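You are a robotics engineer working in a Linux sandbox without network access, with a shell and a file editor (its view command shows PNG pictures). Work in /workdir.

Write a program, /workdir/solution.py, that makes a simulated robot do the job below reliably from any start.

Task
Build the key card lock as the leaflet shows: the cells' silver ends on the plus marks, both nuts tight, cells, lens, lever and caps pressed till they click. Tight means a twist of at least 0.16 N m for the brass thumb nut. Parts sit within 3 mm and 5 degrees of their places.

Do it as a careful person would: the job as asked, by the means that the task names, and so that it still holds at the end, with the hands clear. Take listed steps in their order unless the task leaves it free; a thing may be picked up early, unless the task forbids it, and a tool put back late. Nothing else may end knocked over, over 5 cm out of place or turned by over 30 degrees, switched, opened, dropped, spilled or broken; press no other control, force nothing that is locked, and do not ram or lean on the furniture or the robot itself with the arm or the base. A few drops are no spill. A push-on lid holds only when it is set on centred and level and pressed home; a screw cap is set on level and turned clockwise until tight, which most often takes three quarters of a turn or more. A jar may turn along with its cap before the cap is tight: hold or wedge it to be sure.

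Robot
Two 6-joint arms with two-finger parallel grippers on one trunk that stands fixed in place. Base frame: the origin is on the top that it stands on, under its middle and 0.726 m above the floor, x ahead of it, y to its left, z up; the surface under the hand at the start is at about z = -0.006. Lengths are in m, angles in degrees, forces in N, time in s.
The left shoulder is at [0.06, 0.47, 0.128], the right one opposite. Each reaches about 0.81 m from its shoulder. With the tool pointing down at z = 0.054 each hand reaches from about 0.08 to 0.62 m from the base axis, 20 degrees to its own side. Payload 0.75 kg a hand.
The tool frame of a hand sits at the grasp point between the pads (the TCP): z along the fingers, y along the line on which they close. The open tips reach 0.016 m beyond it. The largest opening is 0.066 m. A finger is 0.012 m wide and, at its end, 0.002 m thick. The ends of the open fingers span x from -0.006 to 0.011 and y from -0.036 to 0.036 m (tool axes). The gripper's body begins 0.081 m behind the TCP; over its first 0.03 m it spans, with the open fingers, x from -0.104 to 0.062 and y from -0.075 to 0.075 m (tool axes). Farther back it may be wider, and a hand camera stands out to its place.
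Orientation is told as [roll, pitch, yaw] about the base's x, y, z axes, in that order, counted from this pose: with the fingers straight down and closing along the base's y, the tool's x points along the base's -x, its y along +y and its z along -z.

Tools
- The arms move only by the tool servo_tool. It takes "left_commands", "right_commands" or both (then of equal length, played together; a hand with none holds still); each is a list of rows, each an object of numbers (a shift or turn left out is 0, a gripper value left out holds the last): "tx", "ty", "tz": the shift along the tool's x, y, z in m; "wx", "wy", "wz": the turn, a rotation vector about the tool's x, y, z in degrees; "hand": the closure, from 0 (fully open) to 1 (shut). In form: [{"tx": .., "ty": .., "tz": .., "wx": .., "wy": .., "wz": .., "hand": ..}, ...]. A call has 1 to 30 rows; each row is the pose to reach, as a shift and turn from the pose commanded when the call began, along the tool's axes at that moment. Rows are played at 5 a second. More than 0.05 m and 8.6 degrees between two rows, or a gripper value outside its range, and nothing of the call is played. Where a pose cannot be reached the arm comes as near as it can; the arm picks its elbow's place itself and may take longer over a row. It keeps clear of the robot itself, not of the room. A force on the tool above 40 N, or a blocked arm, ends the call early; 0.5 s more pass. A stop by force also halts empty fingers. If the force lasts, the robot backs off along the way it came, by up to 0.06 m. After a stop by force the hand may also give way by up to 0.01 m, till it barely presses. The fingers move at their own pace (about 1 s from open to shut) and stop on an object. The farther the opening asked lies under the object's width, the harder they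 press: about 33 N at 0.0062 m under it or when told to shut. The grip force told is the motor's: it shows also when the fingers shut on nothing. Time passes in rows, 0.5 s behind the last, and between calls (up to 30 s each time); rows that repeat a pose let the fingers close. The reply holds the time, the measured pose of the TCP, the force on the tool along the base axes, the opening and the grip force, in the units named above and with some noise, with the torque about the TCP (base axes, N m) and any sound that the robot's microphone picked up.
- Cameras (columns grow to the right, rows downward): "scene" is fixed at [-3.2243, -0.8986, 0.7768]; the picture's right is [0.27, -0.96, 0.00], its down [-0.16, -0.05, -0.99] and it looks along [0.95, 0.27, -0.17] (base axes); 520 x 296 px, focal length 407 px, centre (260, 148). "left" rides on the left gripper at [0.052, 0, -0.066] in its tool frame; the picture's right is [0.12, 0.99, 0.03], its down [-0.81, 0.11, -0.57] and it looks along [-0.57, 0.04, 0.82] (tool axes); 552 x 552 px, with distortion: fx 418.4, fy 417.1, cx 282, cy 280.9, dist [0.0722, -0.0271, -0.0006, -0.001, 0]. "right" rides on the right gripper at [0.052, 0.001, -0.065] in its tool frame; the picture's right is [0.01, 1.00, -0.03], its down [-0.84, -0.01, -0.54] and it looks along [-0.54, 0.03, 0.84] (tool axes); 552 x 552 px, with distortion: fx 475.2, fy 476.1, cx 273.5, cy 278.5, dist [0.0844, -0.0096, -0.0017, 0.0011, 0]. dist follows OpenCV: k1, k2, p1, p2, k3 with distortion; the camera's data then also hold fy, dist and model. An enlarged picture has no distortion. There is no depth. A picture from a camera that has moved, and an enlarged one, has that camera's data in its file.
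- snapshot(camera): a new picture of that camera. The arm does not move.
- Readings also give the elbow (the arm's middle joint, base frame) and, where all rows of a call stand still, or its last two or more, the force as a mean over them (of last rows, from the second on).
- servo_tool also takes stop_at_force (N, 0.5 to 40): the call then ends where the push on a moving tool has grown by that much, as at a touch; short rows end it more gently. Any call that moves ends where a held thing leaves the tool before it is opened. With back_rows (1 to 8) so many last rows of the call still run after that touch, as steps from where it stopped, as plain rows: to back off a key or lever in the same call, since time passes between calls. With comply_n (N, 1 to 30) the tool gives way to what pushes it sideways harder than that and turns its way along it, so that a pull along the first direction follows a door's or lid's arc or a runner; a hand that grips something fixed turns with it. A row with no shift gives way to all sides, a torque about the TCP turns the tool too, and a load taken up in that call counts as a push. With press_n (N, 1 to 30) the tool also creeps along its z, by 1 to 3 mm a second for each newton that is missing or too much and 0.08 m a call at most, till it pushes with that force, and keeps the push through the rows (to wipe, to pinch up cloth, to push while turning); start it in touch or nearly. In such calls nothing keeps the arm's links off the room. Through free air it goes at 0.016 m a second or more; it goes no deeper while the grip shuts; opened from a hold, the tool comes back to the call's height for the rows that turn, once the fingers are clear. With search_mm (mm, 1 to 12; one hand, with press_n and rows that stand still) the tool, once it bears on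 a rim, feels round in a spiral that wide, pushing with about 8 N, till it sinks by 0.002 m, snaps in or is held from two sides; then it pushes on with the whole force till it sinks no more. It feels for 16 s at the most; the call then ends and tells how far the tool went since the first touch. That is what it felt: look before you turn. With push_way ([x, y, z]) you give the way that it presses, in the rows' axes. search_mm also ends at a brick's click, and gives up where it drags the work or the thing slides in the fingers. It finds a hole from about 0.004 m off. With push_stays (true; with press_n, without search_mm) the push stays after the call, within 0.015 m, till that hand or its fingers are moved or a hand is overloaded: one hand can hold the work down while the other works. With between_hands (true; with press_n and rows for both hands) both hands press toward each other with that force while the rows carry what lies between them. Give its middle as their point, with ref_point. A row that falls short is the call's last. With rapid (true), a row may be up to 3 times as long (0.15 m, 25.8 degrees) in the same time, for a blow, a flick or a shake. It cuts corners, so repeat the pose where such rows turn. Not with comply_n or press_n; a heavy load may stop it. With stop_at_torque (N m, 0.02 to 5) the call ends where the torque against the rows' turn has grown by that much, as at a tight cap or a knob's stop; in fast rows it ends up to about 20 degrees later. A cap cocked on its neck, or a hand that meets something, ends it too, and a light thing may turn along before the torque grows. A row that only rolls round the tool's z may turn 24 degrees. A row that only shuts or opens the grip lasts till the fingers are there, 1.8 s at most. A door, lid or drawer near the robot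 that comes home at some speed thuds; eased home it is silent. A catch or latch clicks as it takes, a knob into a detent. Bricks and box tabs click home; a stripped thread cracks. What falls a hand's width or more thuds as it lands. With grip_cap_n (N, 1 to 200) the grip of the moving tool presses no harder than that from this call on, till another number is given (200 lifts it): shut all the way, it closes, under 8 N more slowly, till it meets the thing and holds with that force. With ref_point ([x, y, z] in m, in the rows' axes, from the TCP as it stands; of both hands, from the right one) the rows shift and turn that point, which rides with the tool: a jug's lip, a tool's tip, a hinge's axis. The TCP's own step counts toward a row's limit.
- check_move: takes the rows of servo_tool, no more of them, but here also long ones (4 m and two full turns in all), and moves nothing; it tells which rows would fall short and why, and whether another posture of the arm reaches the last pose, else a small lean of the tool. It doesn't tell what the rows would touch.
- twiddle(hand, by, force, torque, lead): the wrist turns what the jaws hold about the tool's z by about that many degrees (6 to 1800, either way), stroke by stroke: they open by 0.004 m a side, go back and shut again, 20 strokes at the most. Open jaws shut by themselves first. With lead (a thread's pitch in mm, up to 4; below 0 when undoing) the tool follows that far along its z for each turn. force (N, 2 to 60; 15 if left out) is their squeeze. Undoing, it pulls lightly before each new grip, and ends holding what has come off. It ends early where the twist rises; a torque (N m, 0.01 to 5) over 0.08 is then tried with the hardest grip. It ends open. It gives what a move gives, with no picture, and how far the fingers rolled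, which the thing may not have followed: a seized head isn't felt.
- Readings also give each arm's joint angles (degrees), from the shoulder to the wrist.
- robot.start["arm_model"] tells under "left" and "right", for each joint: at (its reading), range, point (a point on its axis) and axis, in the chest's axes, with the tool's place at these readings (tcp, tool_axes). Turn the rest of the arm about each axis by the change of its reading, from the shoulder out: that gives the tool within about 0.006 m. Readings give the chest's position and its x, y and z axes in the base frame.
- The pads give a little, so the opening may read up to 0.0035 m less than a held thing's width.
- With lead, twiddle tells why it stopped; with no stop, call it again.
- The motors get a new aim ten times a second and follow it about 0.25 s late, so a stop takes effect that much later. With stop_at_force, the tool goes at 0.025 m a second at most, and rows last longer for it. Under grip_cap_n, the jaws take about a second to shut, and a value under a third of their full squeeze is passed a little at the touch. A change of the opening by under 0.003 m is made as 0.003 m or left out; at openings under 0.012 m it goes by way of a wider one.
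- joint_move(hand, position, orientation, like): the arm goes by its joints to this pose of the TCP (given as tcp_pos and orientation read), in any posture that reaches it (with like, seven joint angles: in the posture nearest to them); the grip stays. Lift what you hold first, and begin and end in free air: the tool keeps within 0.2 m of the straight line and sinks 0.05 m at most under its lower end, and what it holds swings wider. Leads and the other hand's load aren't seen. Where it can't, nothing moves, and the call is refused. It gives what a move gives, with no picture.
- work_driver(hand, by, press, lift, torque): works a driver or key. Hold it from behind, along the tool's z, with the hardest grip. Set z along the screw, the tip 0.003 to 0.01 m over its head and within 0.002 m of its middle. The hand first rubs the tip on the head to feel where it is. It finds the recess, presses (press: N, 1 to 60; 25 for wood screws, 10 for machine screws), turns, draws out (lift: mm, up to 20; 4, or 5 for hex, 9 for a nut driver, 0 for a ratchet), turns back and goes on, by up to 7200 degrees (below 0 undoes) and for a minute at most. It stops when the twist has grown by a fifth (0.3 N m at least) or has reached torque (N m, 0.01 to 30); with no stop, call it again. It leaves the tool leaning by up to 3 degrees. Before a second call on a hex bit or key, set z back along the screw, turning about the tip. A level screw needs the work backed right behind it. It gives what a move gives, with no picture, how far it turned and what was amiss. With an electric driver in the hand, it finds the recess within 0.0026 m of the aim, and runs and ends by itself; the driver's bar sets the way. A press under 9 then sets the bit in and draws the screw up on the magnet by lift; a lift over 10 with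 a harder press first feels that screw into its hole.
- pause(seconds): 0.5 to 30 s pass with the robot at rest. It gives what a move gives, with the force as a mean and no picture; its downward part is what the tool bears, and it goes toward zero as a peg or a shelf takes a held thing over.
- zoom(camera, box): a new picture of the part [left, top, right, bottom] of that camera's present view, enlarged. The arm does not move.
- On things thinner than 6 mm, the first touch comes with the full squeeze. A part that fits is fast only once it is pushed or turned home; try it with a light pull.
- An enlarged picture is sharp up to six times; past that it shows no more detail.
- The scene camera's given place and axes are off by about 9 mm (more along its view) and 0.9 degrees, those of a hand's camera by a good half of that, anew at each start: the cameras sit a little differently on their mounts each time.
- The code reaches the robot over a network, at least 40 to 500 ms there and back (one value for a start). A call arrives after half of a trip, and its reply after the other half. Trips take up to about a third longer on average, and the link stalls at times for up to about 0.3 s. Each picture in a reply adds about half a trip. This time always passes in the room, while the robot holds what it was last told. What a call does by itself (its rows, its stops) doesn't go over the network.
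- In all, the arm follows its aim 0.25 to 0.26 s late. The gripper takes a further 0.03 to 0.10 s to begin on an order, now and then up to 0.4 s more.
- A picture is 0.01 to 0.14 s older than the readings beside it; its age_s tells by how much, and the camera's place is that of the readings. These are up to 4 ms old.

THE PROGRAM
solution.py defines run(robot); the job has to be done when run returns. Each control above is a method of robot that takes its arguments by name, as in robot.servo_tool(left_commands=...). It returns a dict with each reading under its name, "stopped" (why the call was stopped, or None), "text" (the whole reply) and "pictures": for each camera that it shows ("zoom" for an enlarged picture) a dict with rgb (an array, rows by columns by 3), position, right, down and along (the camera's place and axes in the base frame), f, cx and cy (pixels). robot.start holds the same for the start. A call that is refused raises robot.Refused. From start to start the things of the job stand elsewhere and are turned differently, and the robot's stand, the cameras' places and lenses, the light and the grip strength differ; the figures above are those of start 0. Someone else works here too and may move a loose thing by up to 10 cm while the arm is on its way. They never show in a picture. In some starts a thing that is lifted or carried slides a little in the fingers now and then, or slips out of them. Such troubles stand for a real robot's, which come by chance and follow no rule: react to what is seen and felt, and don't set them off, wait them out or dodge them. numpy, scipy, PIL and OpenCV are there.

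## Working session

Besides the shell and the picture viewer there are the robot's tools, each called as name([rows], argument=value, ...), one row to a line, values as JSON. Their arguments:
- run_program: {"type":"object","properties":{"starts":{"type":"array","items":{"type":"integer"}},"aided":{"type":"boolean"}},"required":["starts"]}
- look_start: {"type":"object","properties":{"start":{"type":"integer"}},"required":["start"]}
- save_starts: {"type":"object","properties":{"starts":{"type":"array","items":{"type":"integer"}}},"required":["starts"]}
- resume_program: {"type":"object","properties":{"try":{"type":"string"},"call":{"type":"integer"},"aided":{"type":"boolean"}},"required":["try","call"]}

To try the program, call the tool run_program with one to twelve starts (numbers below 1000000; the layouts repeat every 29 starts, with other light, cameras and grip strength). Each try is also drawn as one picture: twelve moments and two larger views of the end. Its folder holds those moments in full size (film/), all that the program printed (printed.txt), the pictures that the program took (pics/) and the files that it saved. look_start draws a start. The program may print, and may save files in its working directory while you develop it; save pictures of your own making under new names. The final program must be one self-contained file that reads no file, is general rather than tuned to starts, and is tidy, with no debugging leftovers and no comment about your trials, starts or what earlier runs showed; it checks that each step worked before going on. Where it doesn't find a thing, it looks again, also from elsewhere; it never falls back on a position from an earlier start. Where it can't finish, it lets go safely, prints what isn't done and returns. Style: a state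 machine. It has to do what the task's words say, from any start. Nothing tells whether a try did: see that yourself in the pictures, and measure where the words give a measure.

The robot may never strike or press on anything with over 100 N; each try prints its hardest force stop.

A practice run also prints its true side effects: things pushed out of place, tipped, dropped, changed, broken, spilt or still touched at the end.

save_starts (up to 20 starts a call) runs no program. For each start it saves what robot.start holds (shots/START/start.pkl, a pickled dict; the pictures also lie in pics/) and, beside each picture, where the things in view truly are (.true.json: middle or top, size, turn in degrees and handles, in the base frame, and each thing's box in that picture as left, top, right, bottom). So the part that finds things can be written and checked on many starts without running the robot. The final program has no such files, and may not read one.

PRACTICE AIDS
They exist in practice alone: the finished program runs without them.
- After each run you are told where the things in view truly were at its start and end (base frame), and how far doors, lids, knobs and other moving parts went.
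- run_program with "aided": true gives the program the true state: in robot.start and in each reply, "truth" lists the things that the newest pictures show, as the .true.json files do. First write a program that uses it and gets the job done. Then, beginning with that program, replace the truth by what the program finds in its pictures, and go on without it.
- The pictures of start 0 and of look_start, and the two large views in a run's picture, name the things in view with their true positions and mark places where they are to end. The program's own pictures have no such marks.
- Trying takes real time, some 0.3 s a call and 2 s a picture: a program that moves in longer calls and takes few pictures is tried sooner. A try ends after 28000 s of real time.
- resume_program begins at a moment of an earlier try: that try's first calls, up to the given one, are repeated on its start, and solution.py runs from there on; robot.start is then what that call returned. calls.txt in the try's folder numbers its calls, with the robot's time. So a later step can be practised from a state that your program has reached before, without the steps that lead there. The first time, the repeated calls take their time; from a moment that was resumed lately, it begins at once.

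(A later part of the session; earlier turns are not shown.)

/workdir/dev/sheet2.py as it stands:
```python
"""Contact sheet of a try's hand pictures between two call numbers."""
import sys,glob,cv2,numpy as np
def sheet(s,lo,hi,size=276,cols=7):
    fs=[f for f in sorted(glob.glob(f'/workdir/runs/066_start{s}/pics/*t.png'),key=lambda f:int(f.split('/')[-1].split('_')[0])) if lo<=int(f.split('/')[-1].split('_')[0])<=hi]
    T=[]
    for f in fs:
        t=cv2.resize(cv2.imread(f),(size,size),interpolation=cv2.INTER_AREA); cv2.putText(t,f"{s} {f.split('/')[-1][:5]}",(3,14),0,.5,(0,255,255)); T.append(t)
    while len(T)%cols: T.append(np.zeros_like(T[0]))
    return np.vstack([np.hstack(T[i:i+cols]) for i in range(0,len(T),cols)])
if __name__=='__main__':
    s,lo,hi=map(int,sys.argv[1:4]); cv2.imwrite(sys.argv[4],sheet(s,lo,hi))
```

View /workdir/view/in_a.png

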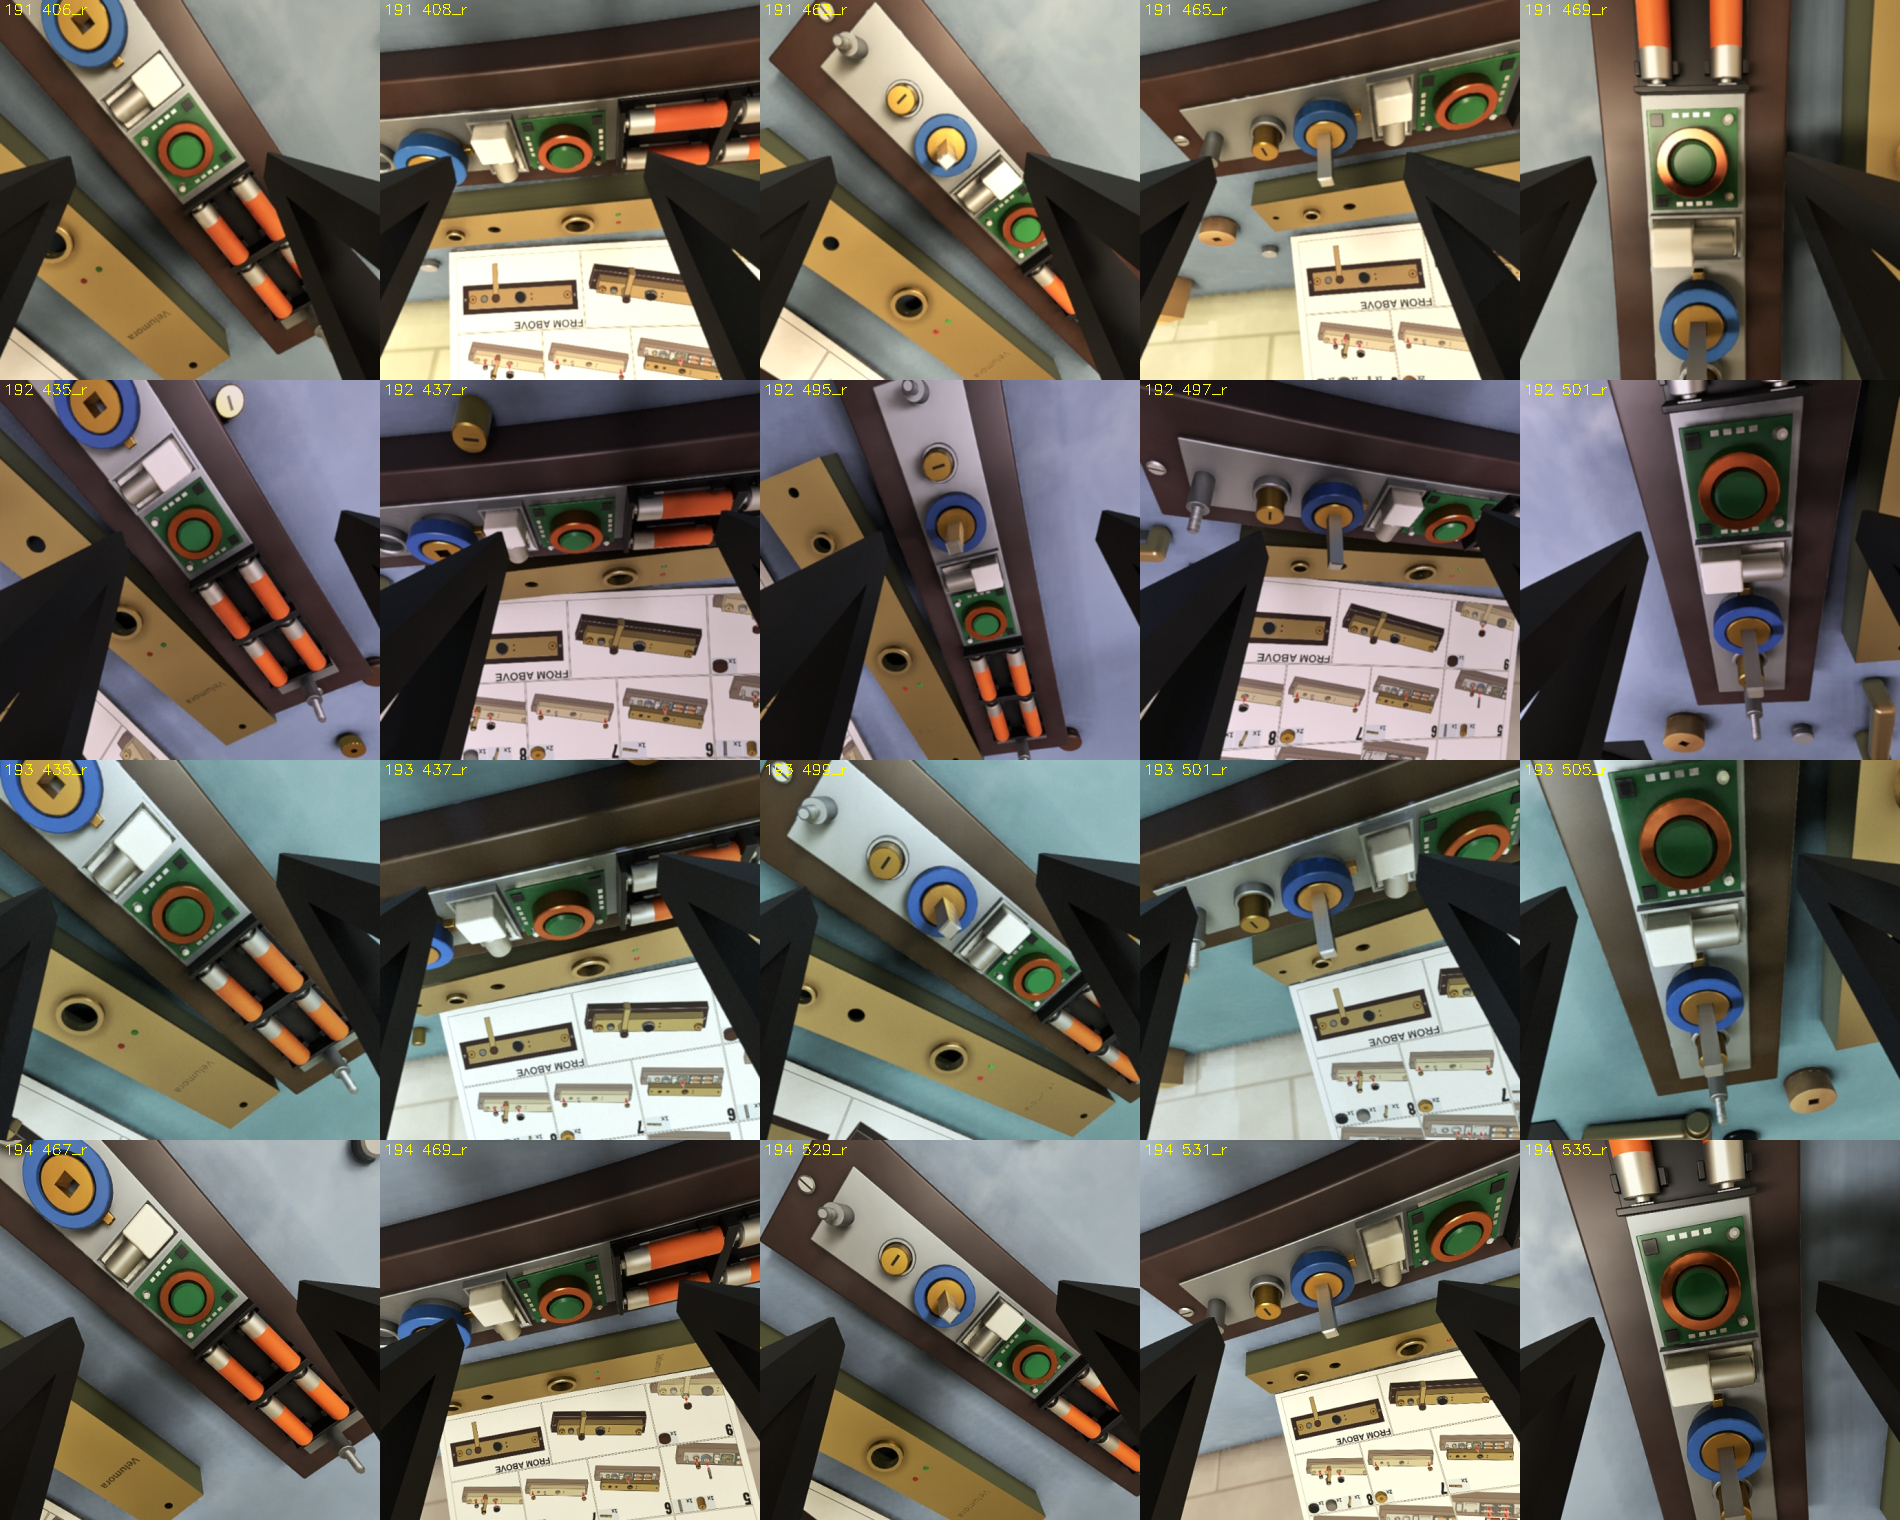

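View /workdir/view/in_b.png

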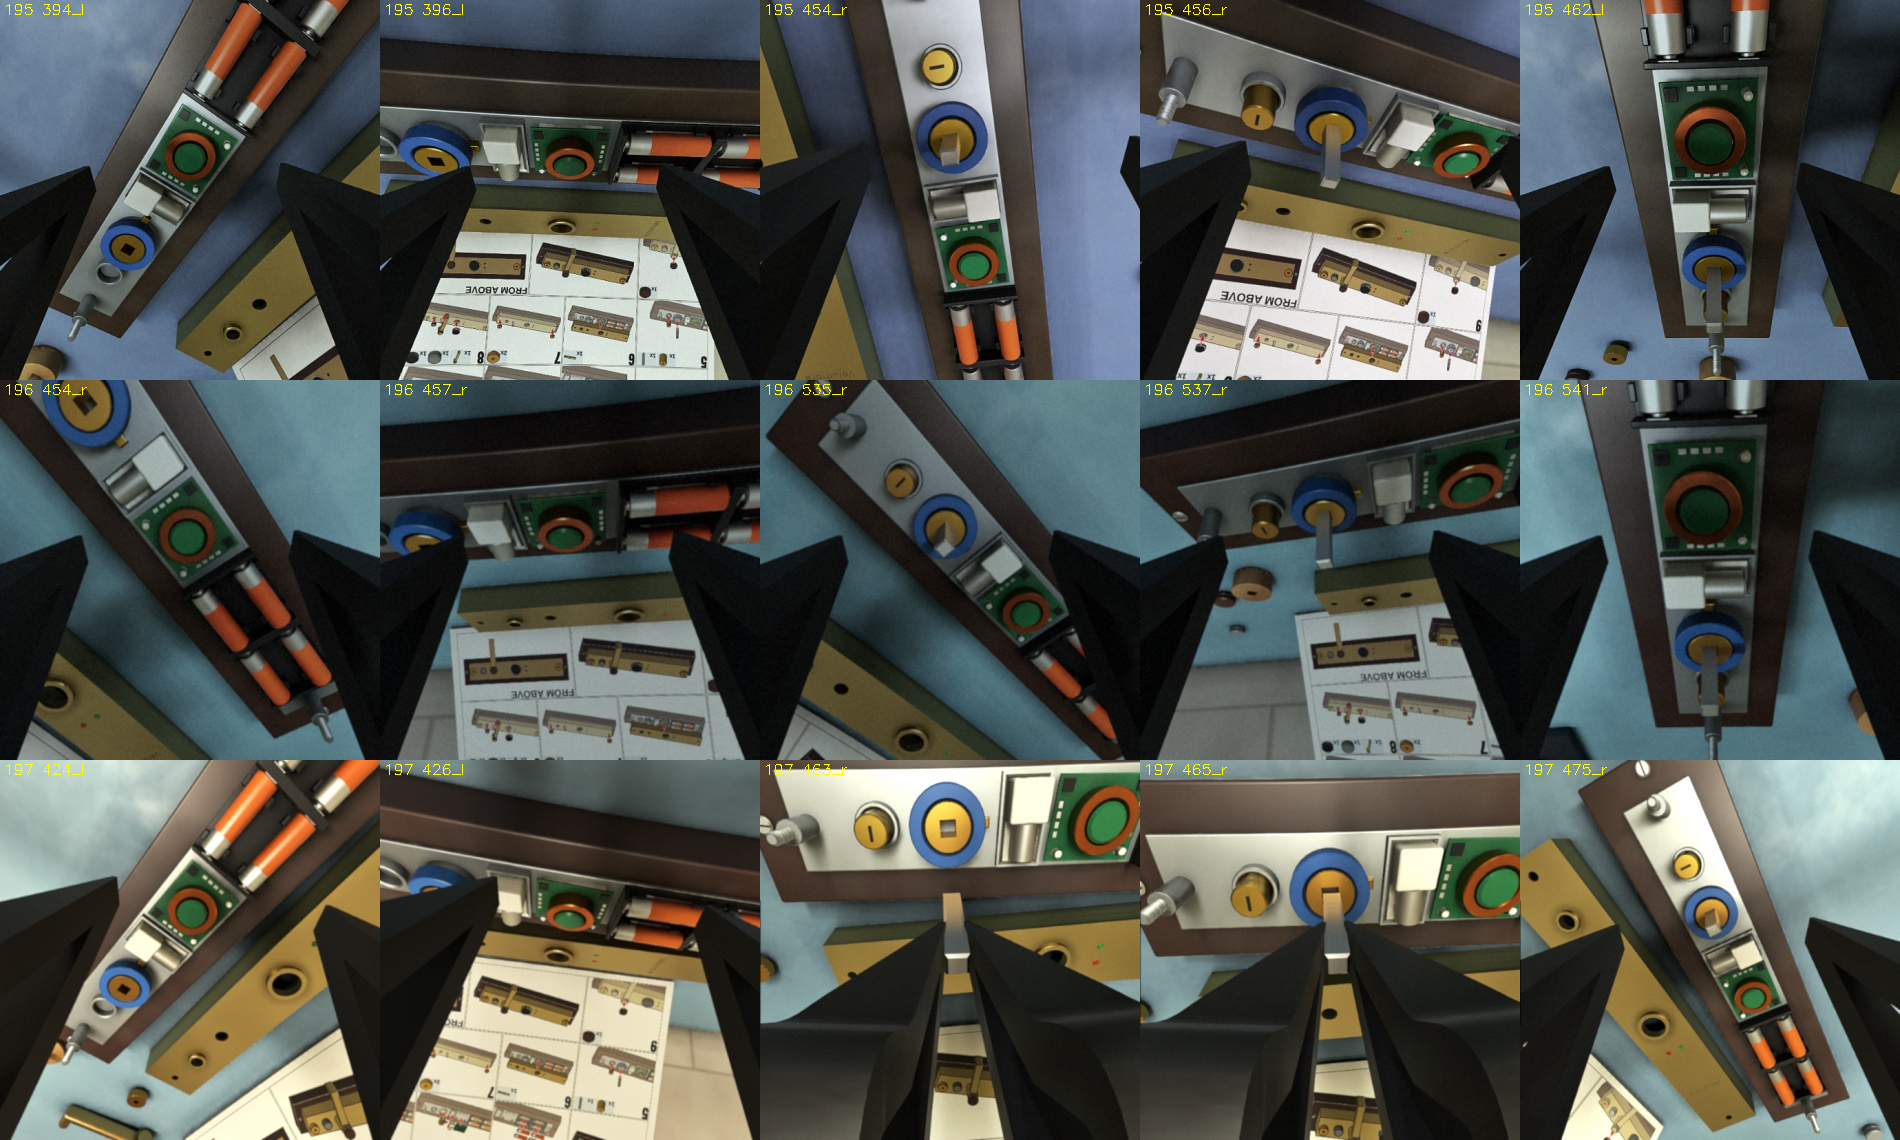

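View /workdir/view/in_c.png

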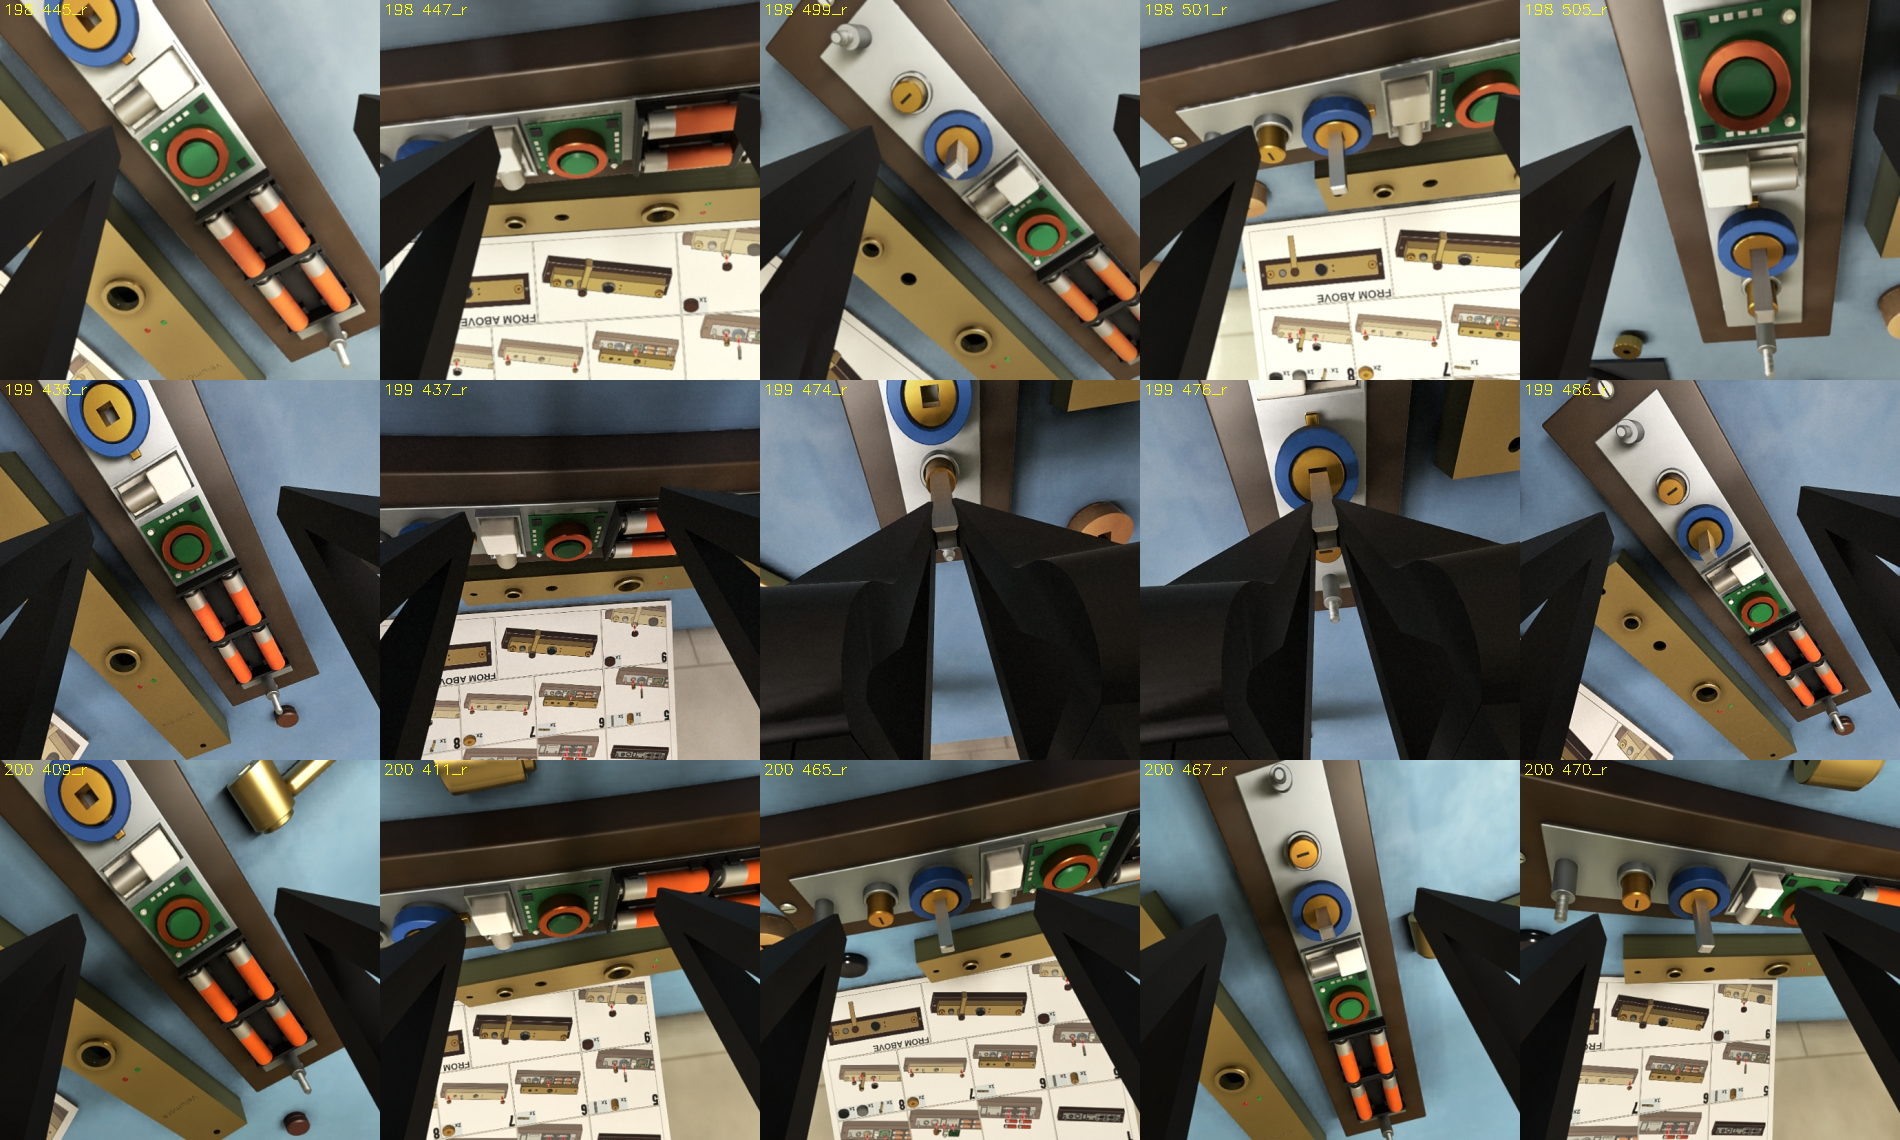

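```bash
cd /workdir && python3 - <<'EOF'
import sys; sys.path.insert(0,'dev')
import cv2
from sheet2 import sheet
for s,lo in ((193,520),(196,555),(197,495)):
    im=sheet(s,lo,2000,size=210,cols=9); print(s,im.shape); cv2.imwrite(f'view/out_{s}.png',im)
EOF
for s in 191 192 193 194 195 196 197 198 199 200; do echo "== $s"; cat runs/066_start$s/printed.txt; cmp solution.py runs/066_start$s/solution.py; done
```

```text
193 (1470, 1890, 3)
196 (1470, 1890, 3)
197 (1470, 1890, 3)
== 191
inspect: the cell needs another grip
The lock is built.
== 192
The lock is built.
== 193
The lock is built.
== 194
pick: the hub has moved
carry: the right arm stopped: stopped in row 12 (right hand): the held thing left the tool; the commanded pose is now the measured one
The lock is built.
== 195
pick: the right arm stopped: out of reach
The lock is built.
== 196
set_down: the right arm stopped: stopped in row 1 (right hand): the force on the tool passed its limit at 50 N (the readings are from after the stop); the commanded pose is now the measured one
pick: the right arm stopped: out of reach
line_up: the key cylinder has turned in the fingers
The lock is built.
== 197
pick: the cell has moved
The lock is built.
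== 198
inspect: the hub is not where it was
The lock is built.
== 199
carry: the right arm stopped: stopped in row 9 (right hand): the held thing left the tool; the commanded pose is now the measured one
pick: the right arm stopped: stopped in row 5 (right hand): the held thing left the tool; the commanded pose is now the measured one
The lock is built.
== 200
inspect: the coil needs another grip
The lock is built.
```

View /workdir/view/out_193.png

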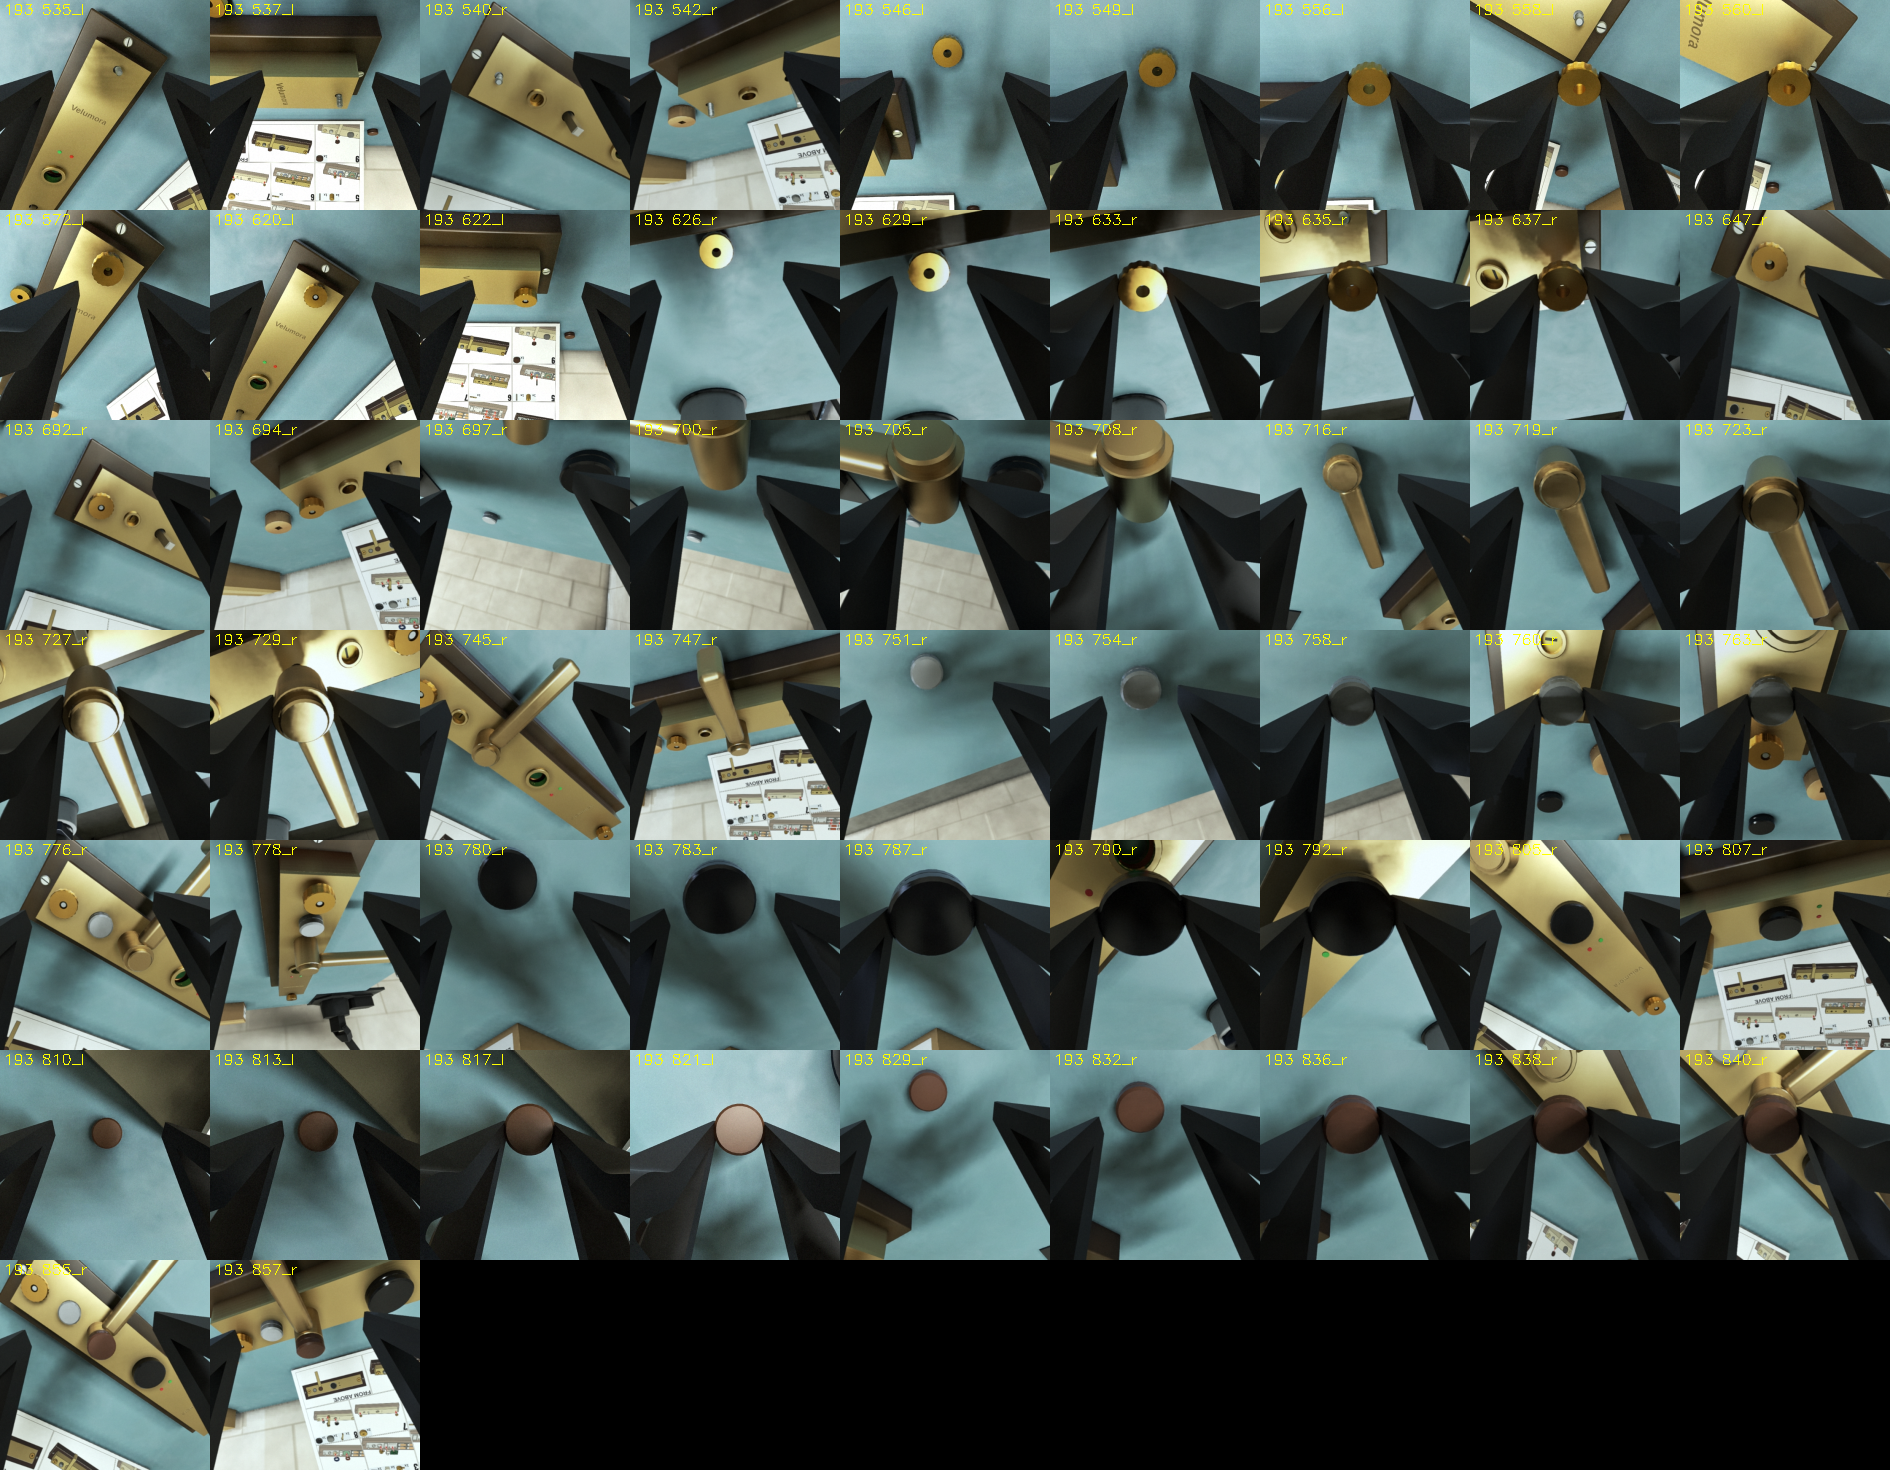

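View /workdir/view/out_196.png

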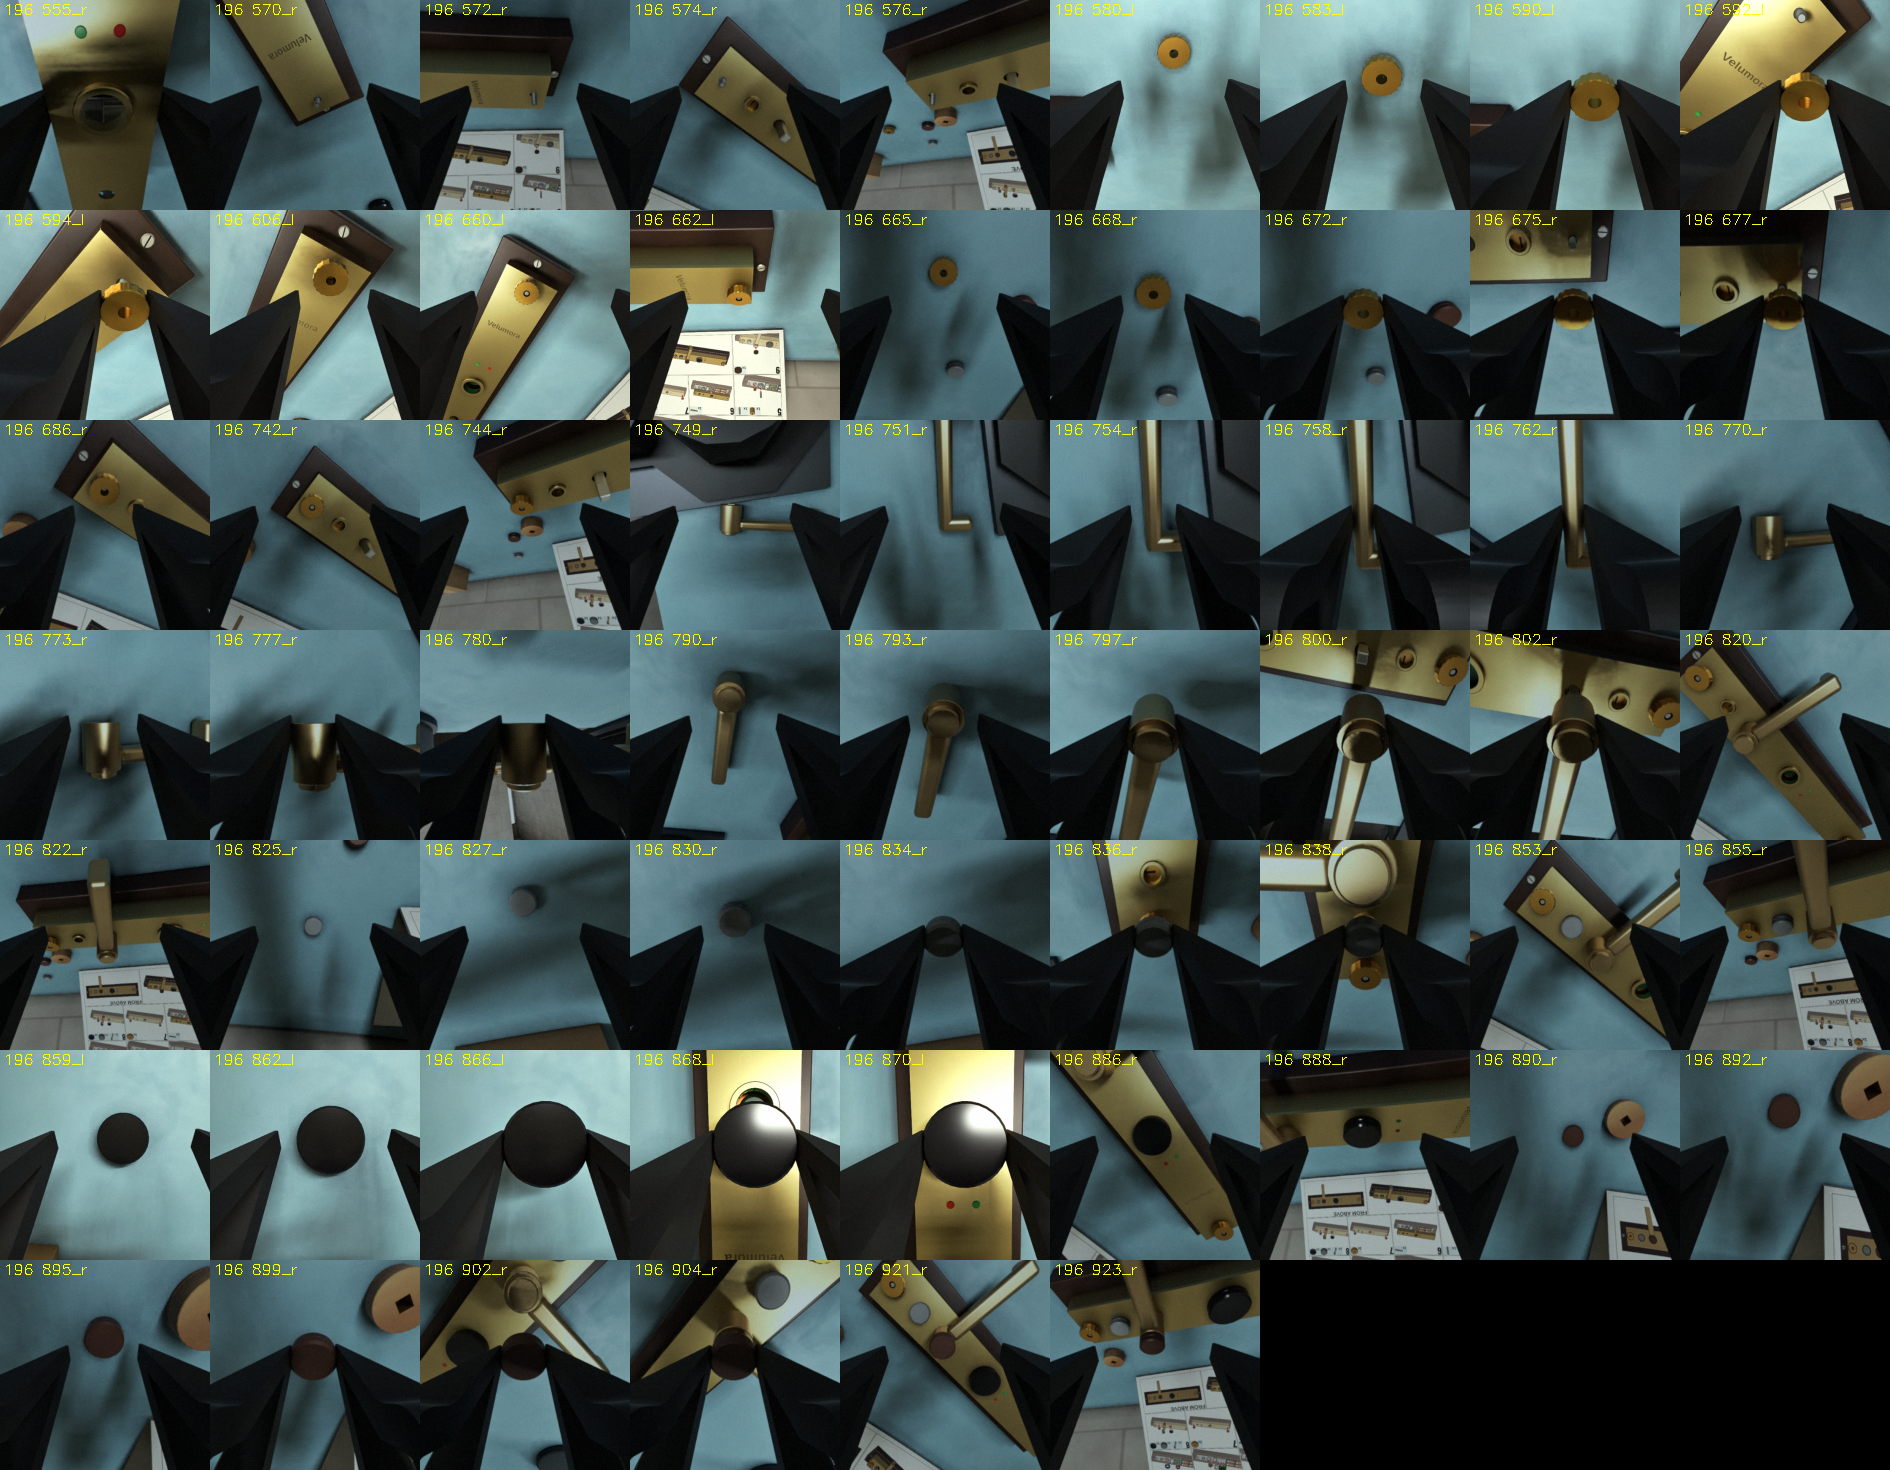

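View /workdir/view/out_197.png

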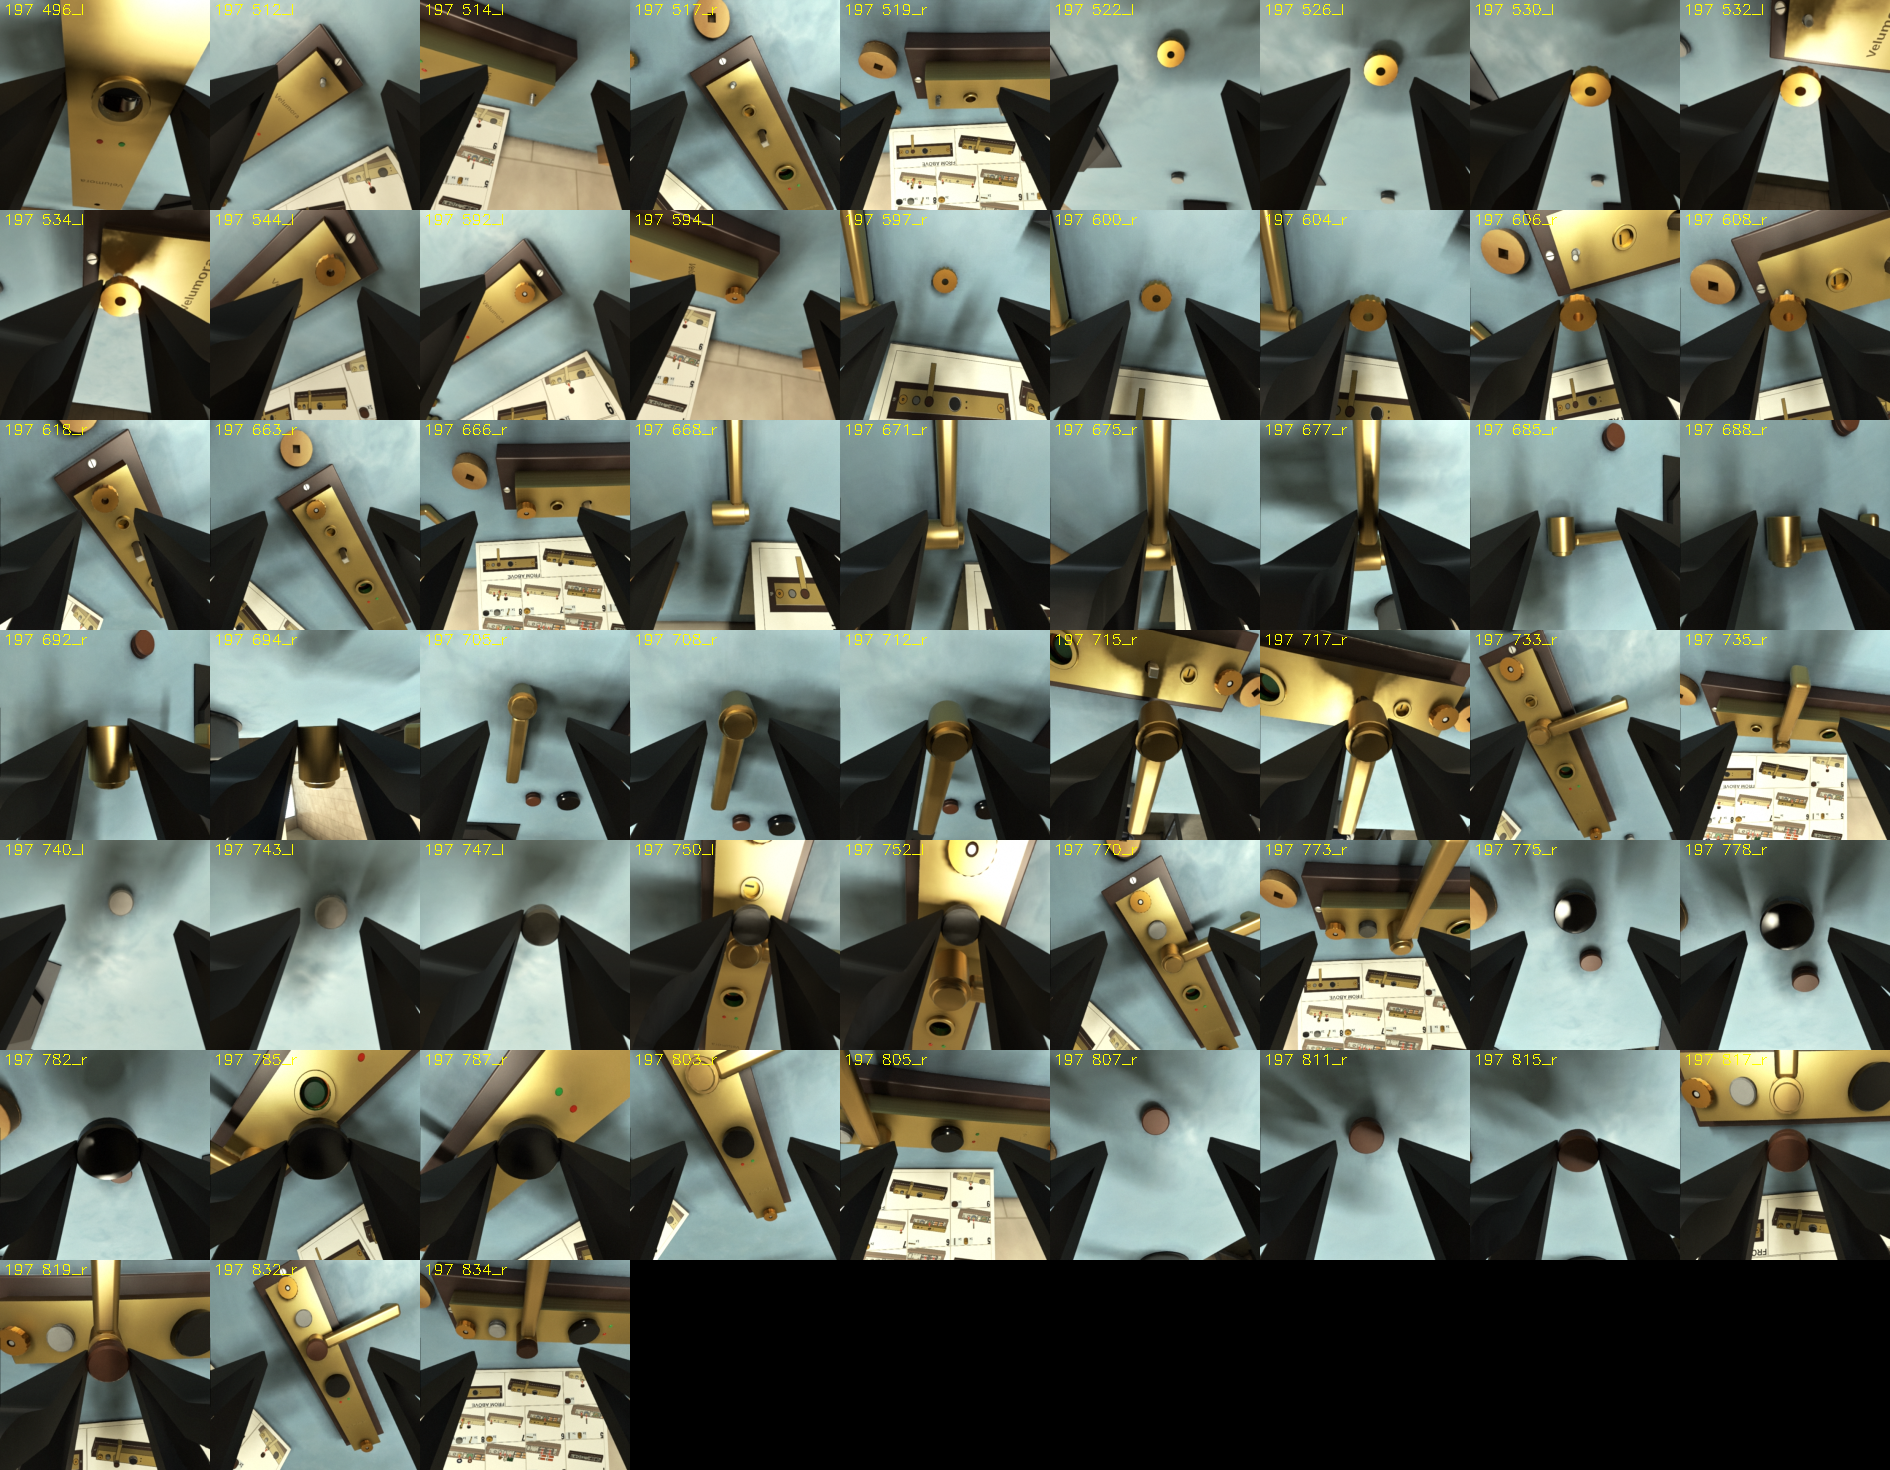

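```bash
cd /workdir && md5sum solution.py runs/066_start*/solution.py | awk '{print $1}' | sort | uniq -c && python3 -c "import ast;ast.parse(open('solution.py').read());print('parses')" && awk '/def tighten/,/def check/' solution.py | head -70
```

```text
     11 c870cb0fc27e25efc050f501aa4ee8c3
parses
    def tighten(self):
        """Runs the nut down with the wrist, stroke by stroke, and twists it till the torque shows that it is tight."""
        stud, width, point, ends = self.move.target.T[:3, 3], self.move.grip.width, TIP * Z, np.array([-162, 162]) * DEG
        arm = min(self.arms, key=lambda arm: norm(arm.shoulder - stud))
        self.use(arm)
        self.travel(arm, tool_pose(stud + 65 * Z, arm.bearing(stud)))
        arm.fingers(width + 12)
        self.locate(arm.look())
        height, stopped, arm.sounds = 7.5, False, ""
        for _ in range(12):
            arm.roll(ends[0])
            tool = tool_pose(self.goal[:3, 3] + height * Z + point, yaw_of(arm.tool) + np.pi)
            if norm((apply(tool, point) - apply(arm.tool, point)) * (1, 1, 0.6)) > 1.5:
                arm.approach(tool, point, True)
            arm.fingers(0 if stopped else width - 4)
            if arm.squeeze < 3 or arm.gap < width - 6:
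                raise Setback("the fingers missed the nut")
            if not stopped:
                if height > 4:
                    height -= 1
                    arm.land(point, apply(arm.tool, point)[2] - 1)
                stopped = arm.roll(ends[1], 12, 0.1)
            elif arm.roll(arm.aim[5] + 30 * DEG, 1.5, NUT_TORQUE) or arm.twist > NUT_TORQUE + WRIST_FRICTION:
                self.seat.fastened = "crack" not in arm.sounds
                break
            else:
                stopped = arm.twist > 0.1 + WRIST_FRICTION
            arm.fingers(width + 9)
        arm.fingers(width + 9)
        arm.rise(40)
        return State.CHECK

    def measure(self, view):
        """The score of the fitted part in a picture, and its pose in the lock."""
        scene, seat = self.scene, self.seat
        self.locate(view)
        meant = self.lock @ seat.T
        screens = [(shape, self.lock @ inv(scene.lock) @ T) for shape, T in scene.assembly(seat)]
        starts = [shift(z=z) for z in np.arange(0, seat.depth + 2, 4)]
        if seat.kind.name == "lever":
            starts += [shift(z=droop / 4) @ turn(X * droop * DEG, -13 * Z) @ turn(Z * yaw * DEG)
                       for droop in (0, 5, 9, 13) for yaw in range(-24, 25, 4 if droop else 2)]
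        elif not seat.fastening and seat.kind.name != "cover":
            starts += [shift(z=2.5) @ turn(rot(Z * k * TURN / 8) @ X * 10 * DEG) for k in range(8)]
        tried = [(*view.track(seat.kind.shape, meant @ start, meant, spread(1, 1.5, 2, 3), screens), start[2, 3] == 0)
                 for start in starts]
        score, T, _ = max(tried, key=lambda found: found[0] + 0.04 * found[2])
        T = seat.kind.nearest(T, meant)
        if seat.kind.name == "cell" and scene.reversed(view, T):
            T = T @ turn(Z * np.pi)
        if seat.kind.shape.slot and view.slot_angle(T, seat.kind.shape.slot) is None:
            score /= 2
        return score, inv(self.lock) @ T

    def check(self):
```

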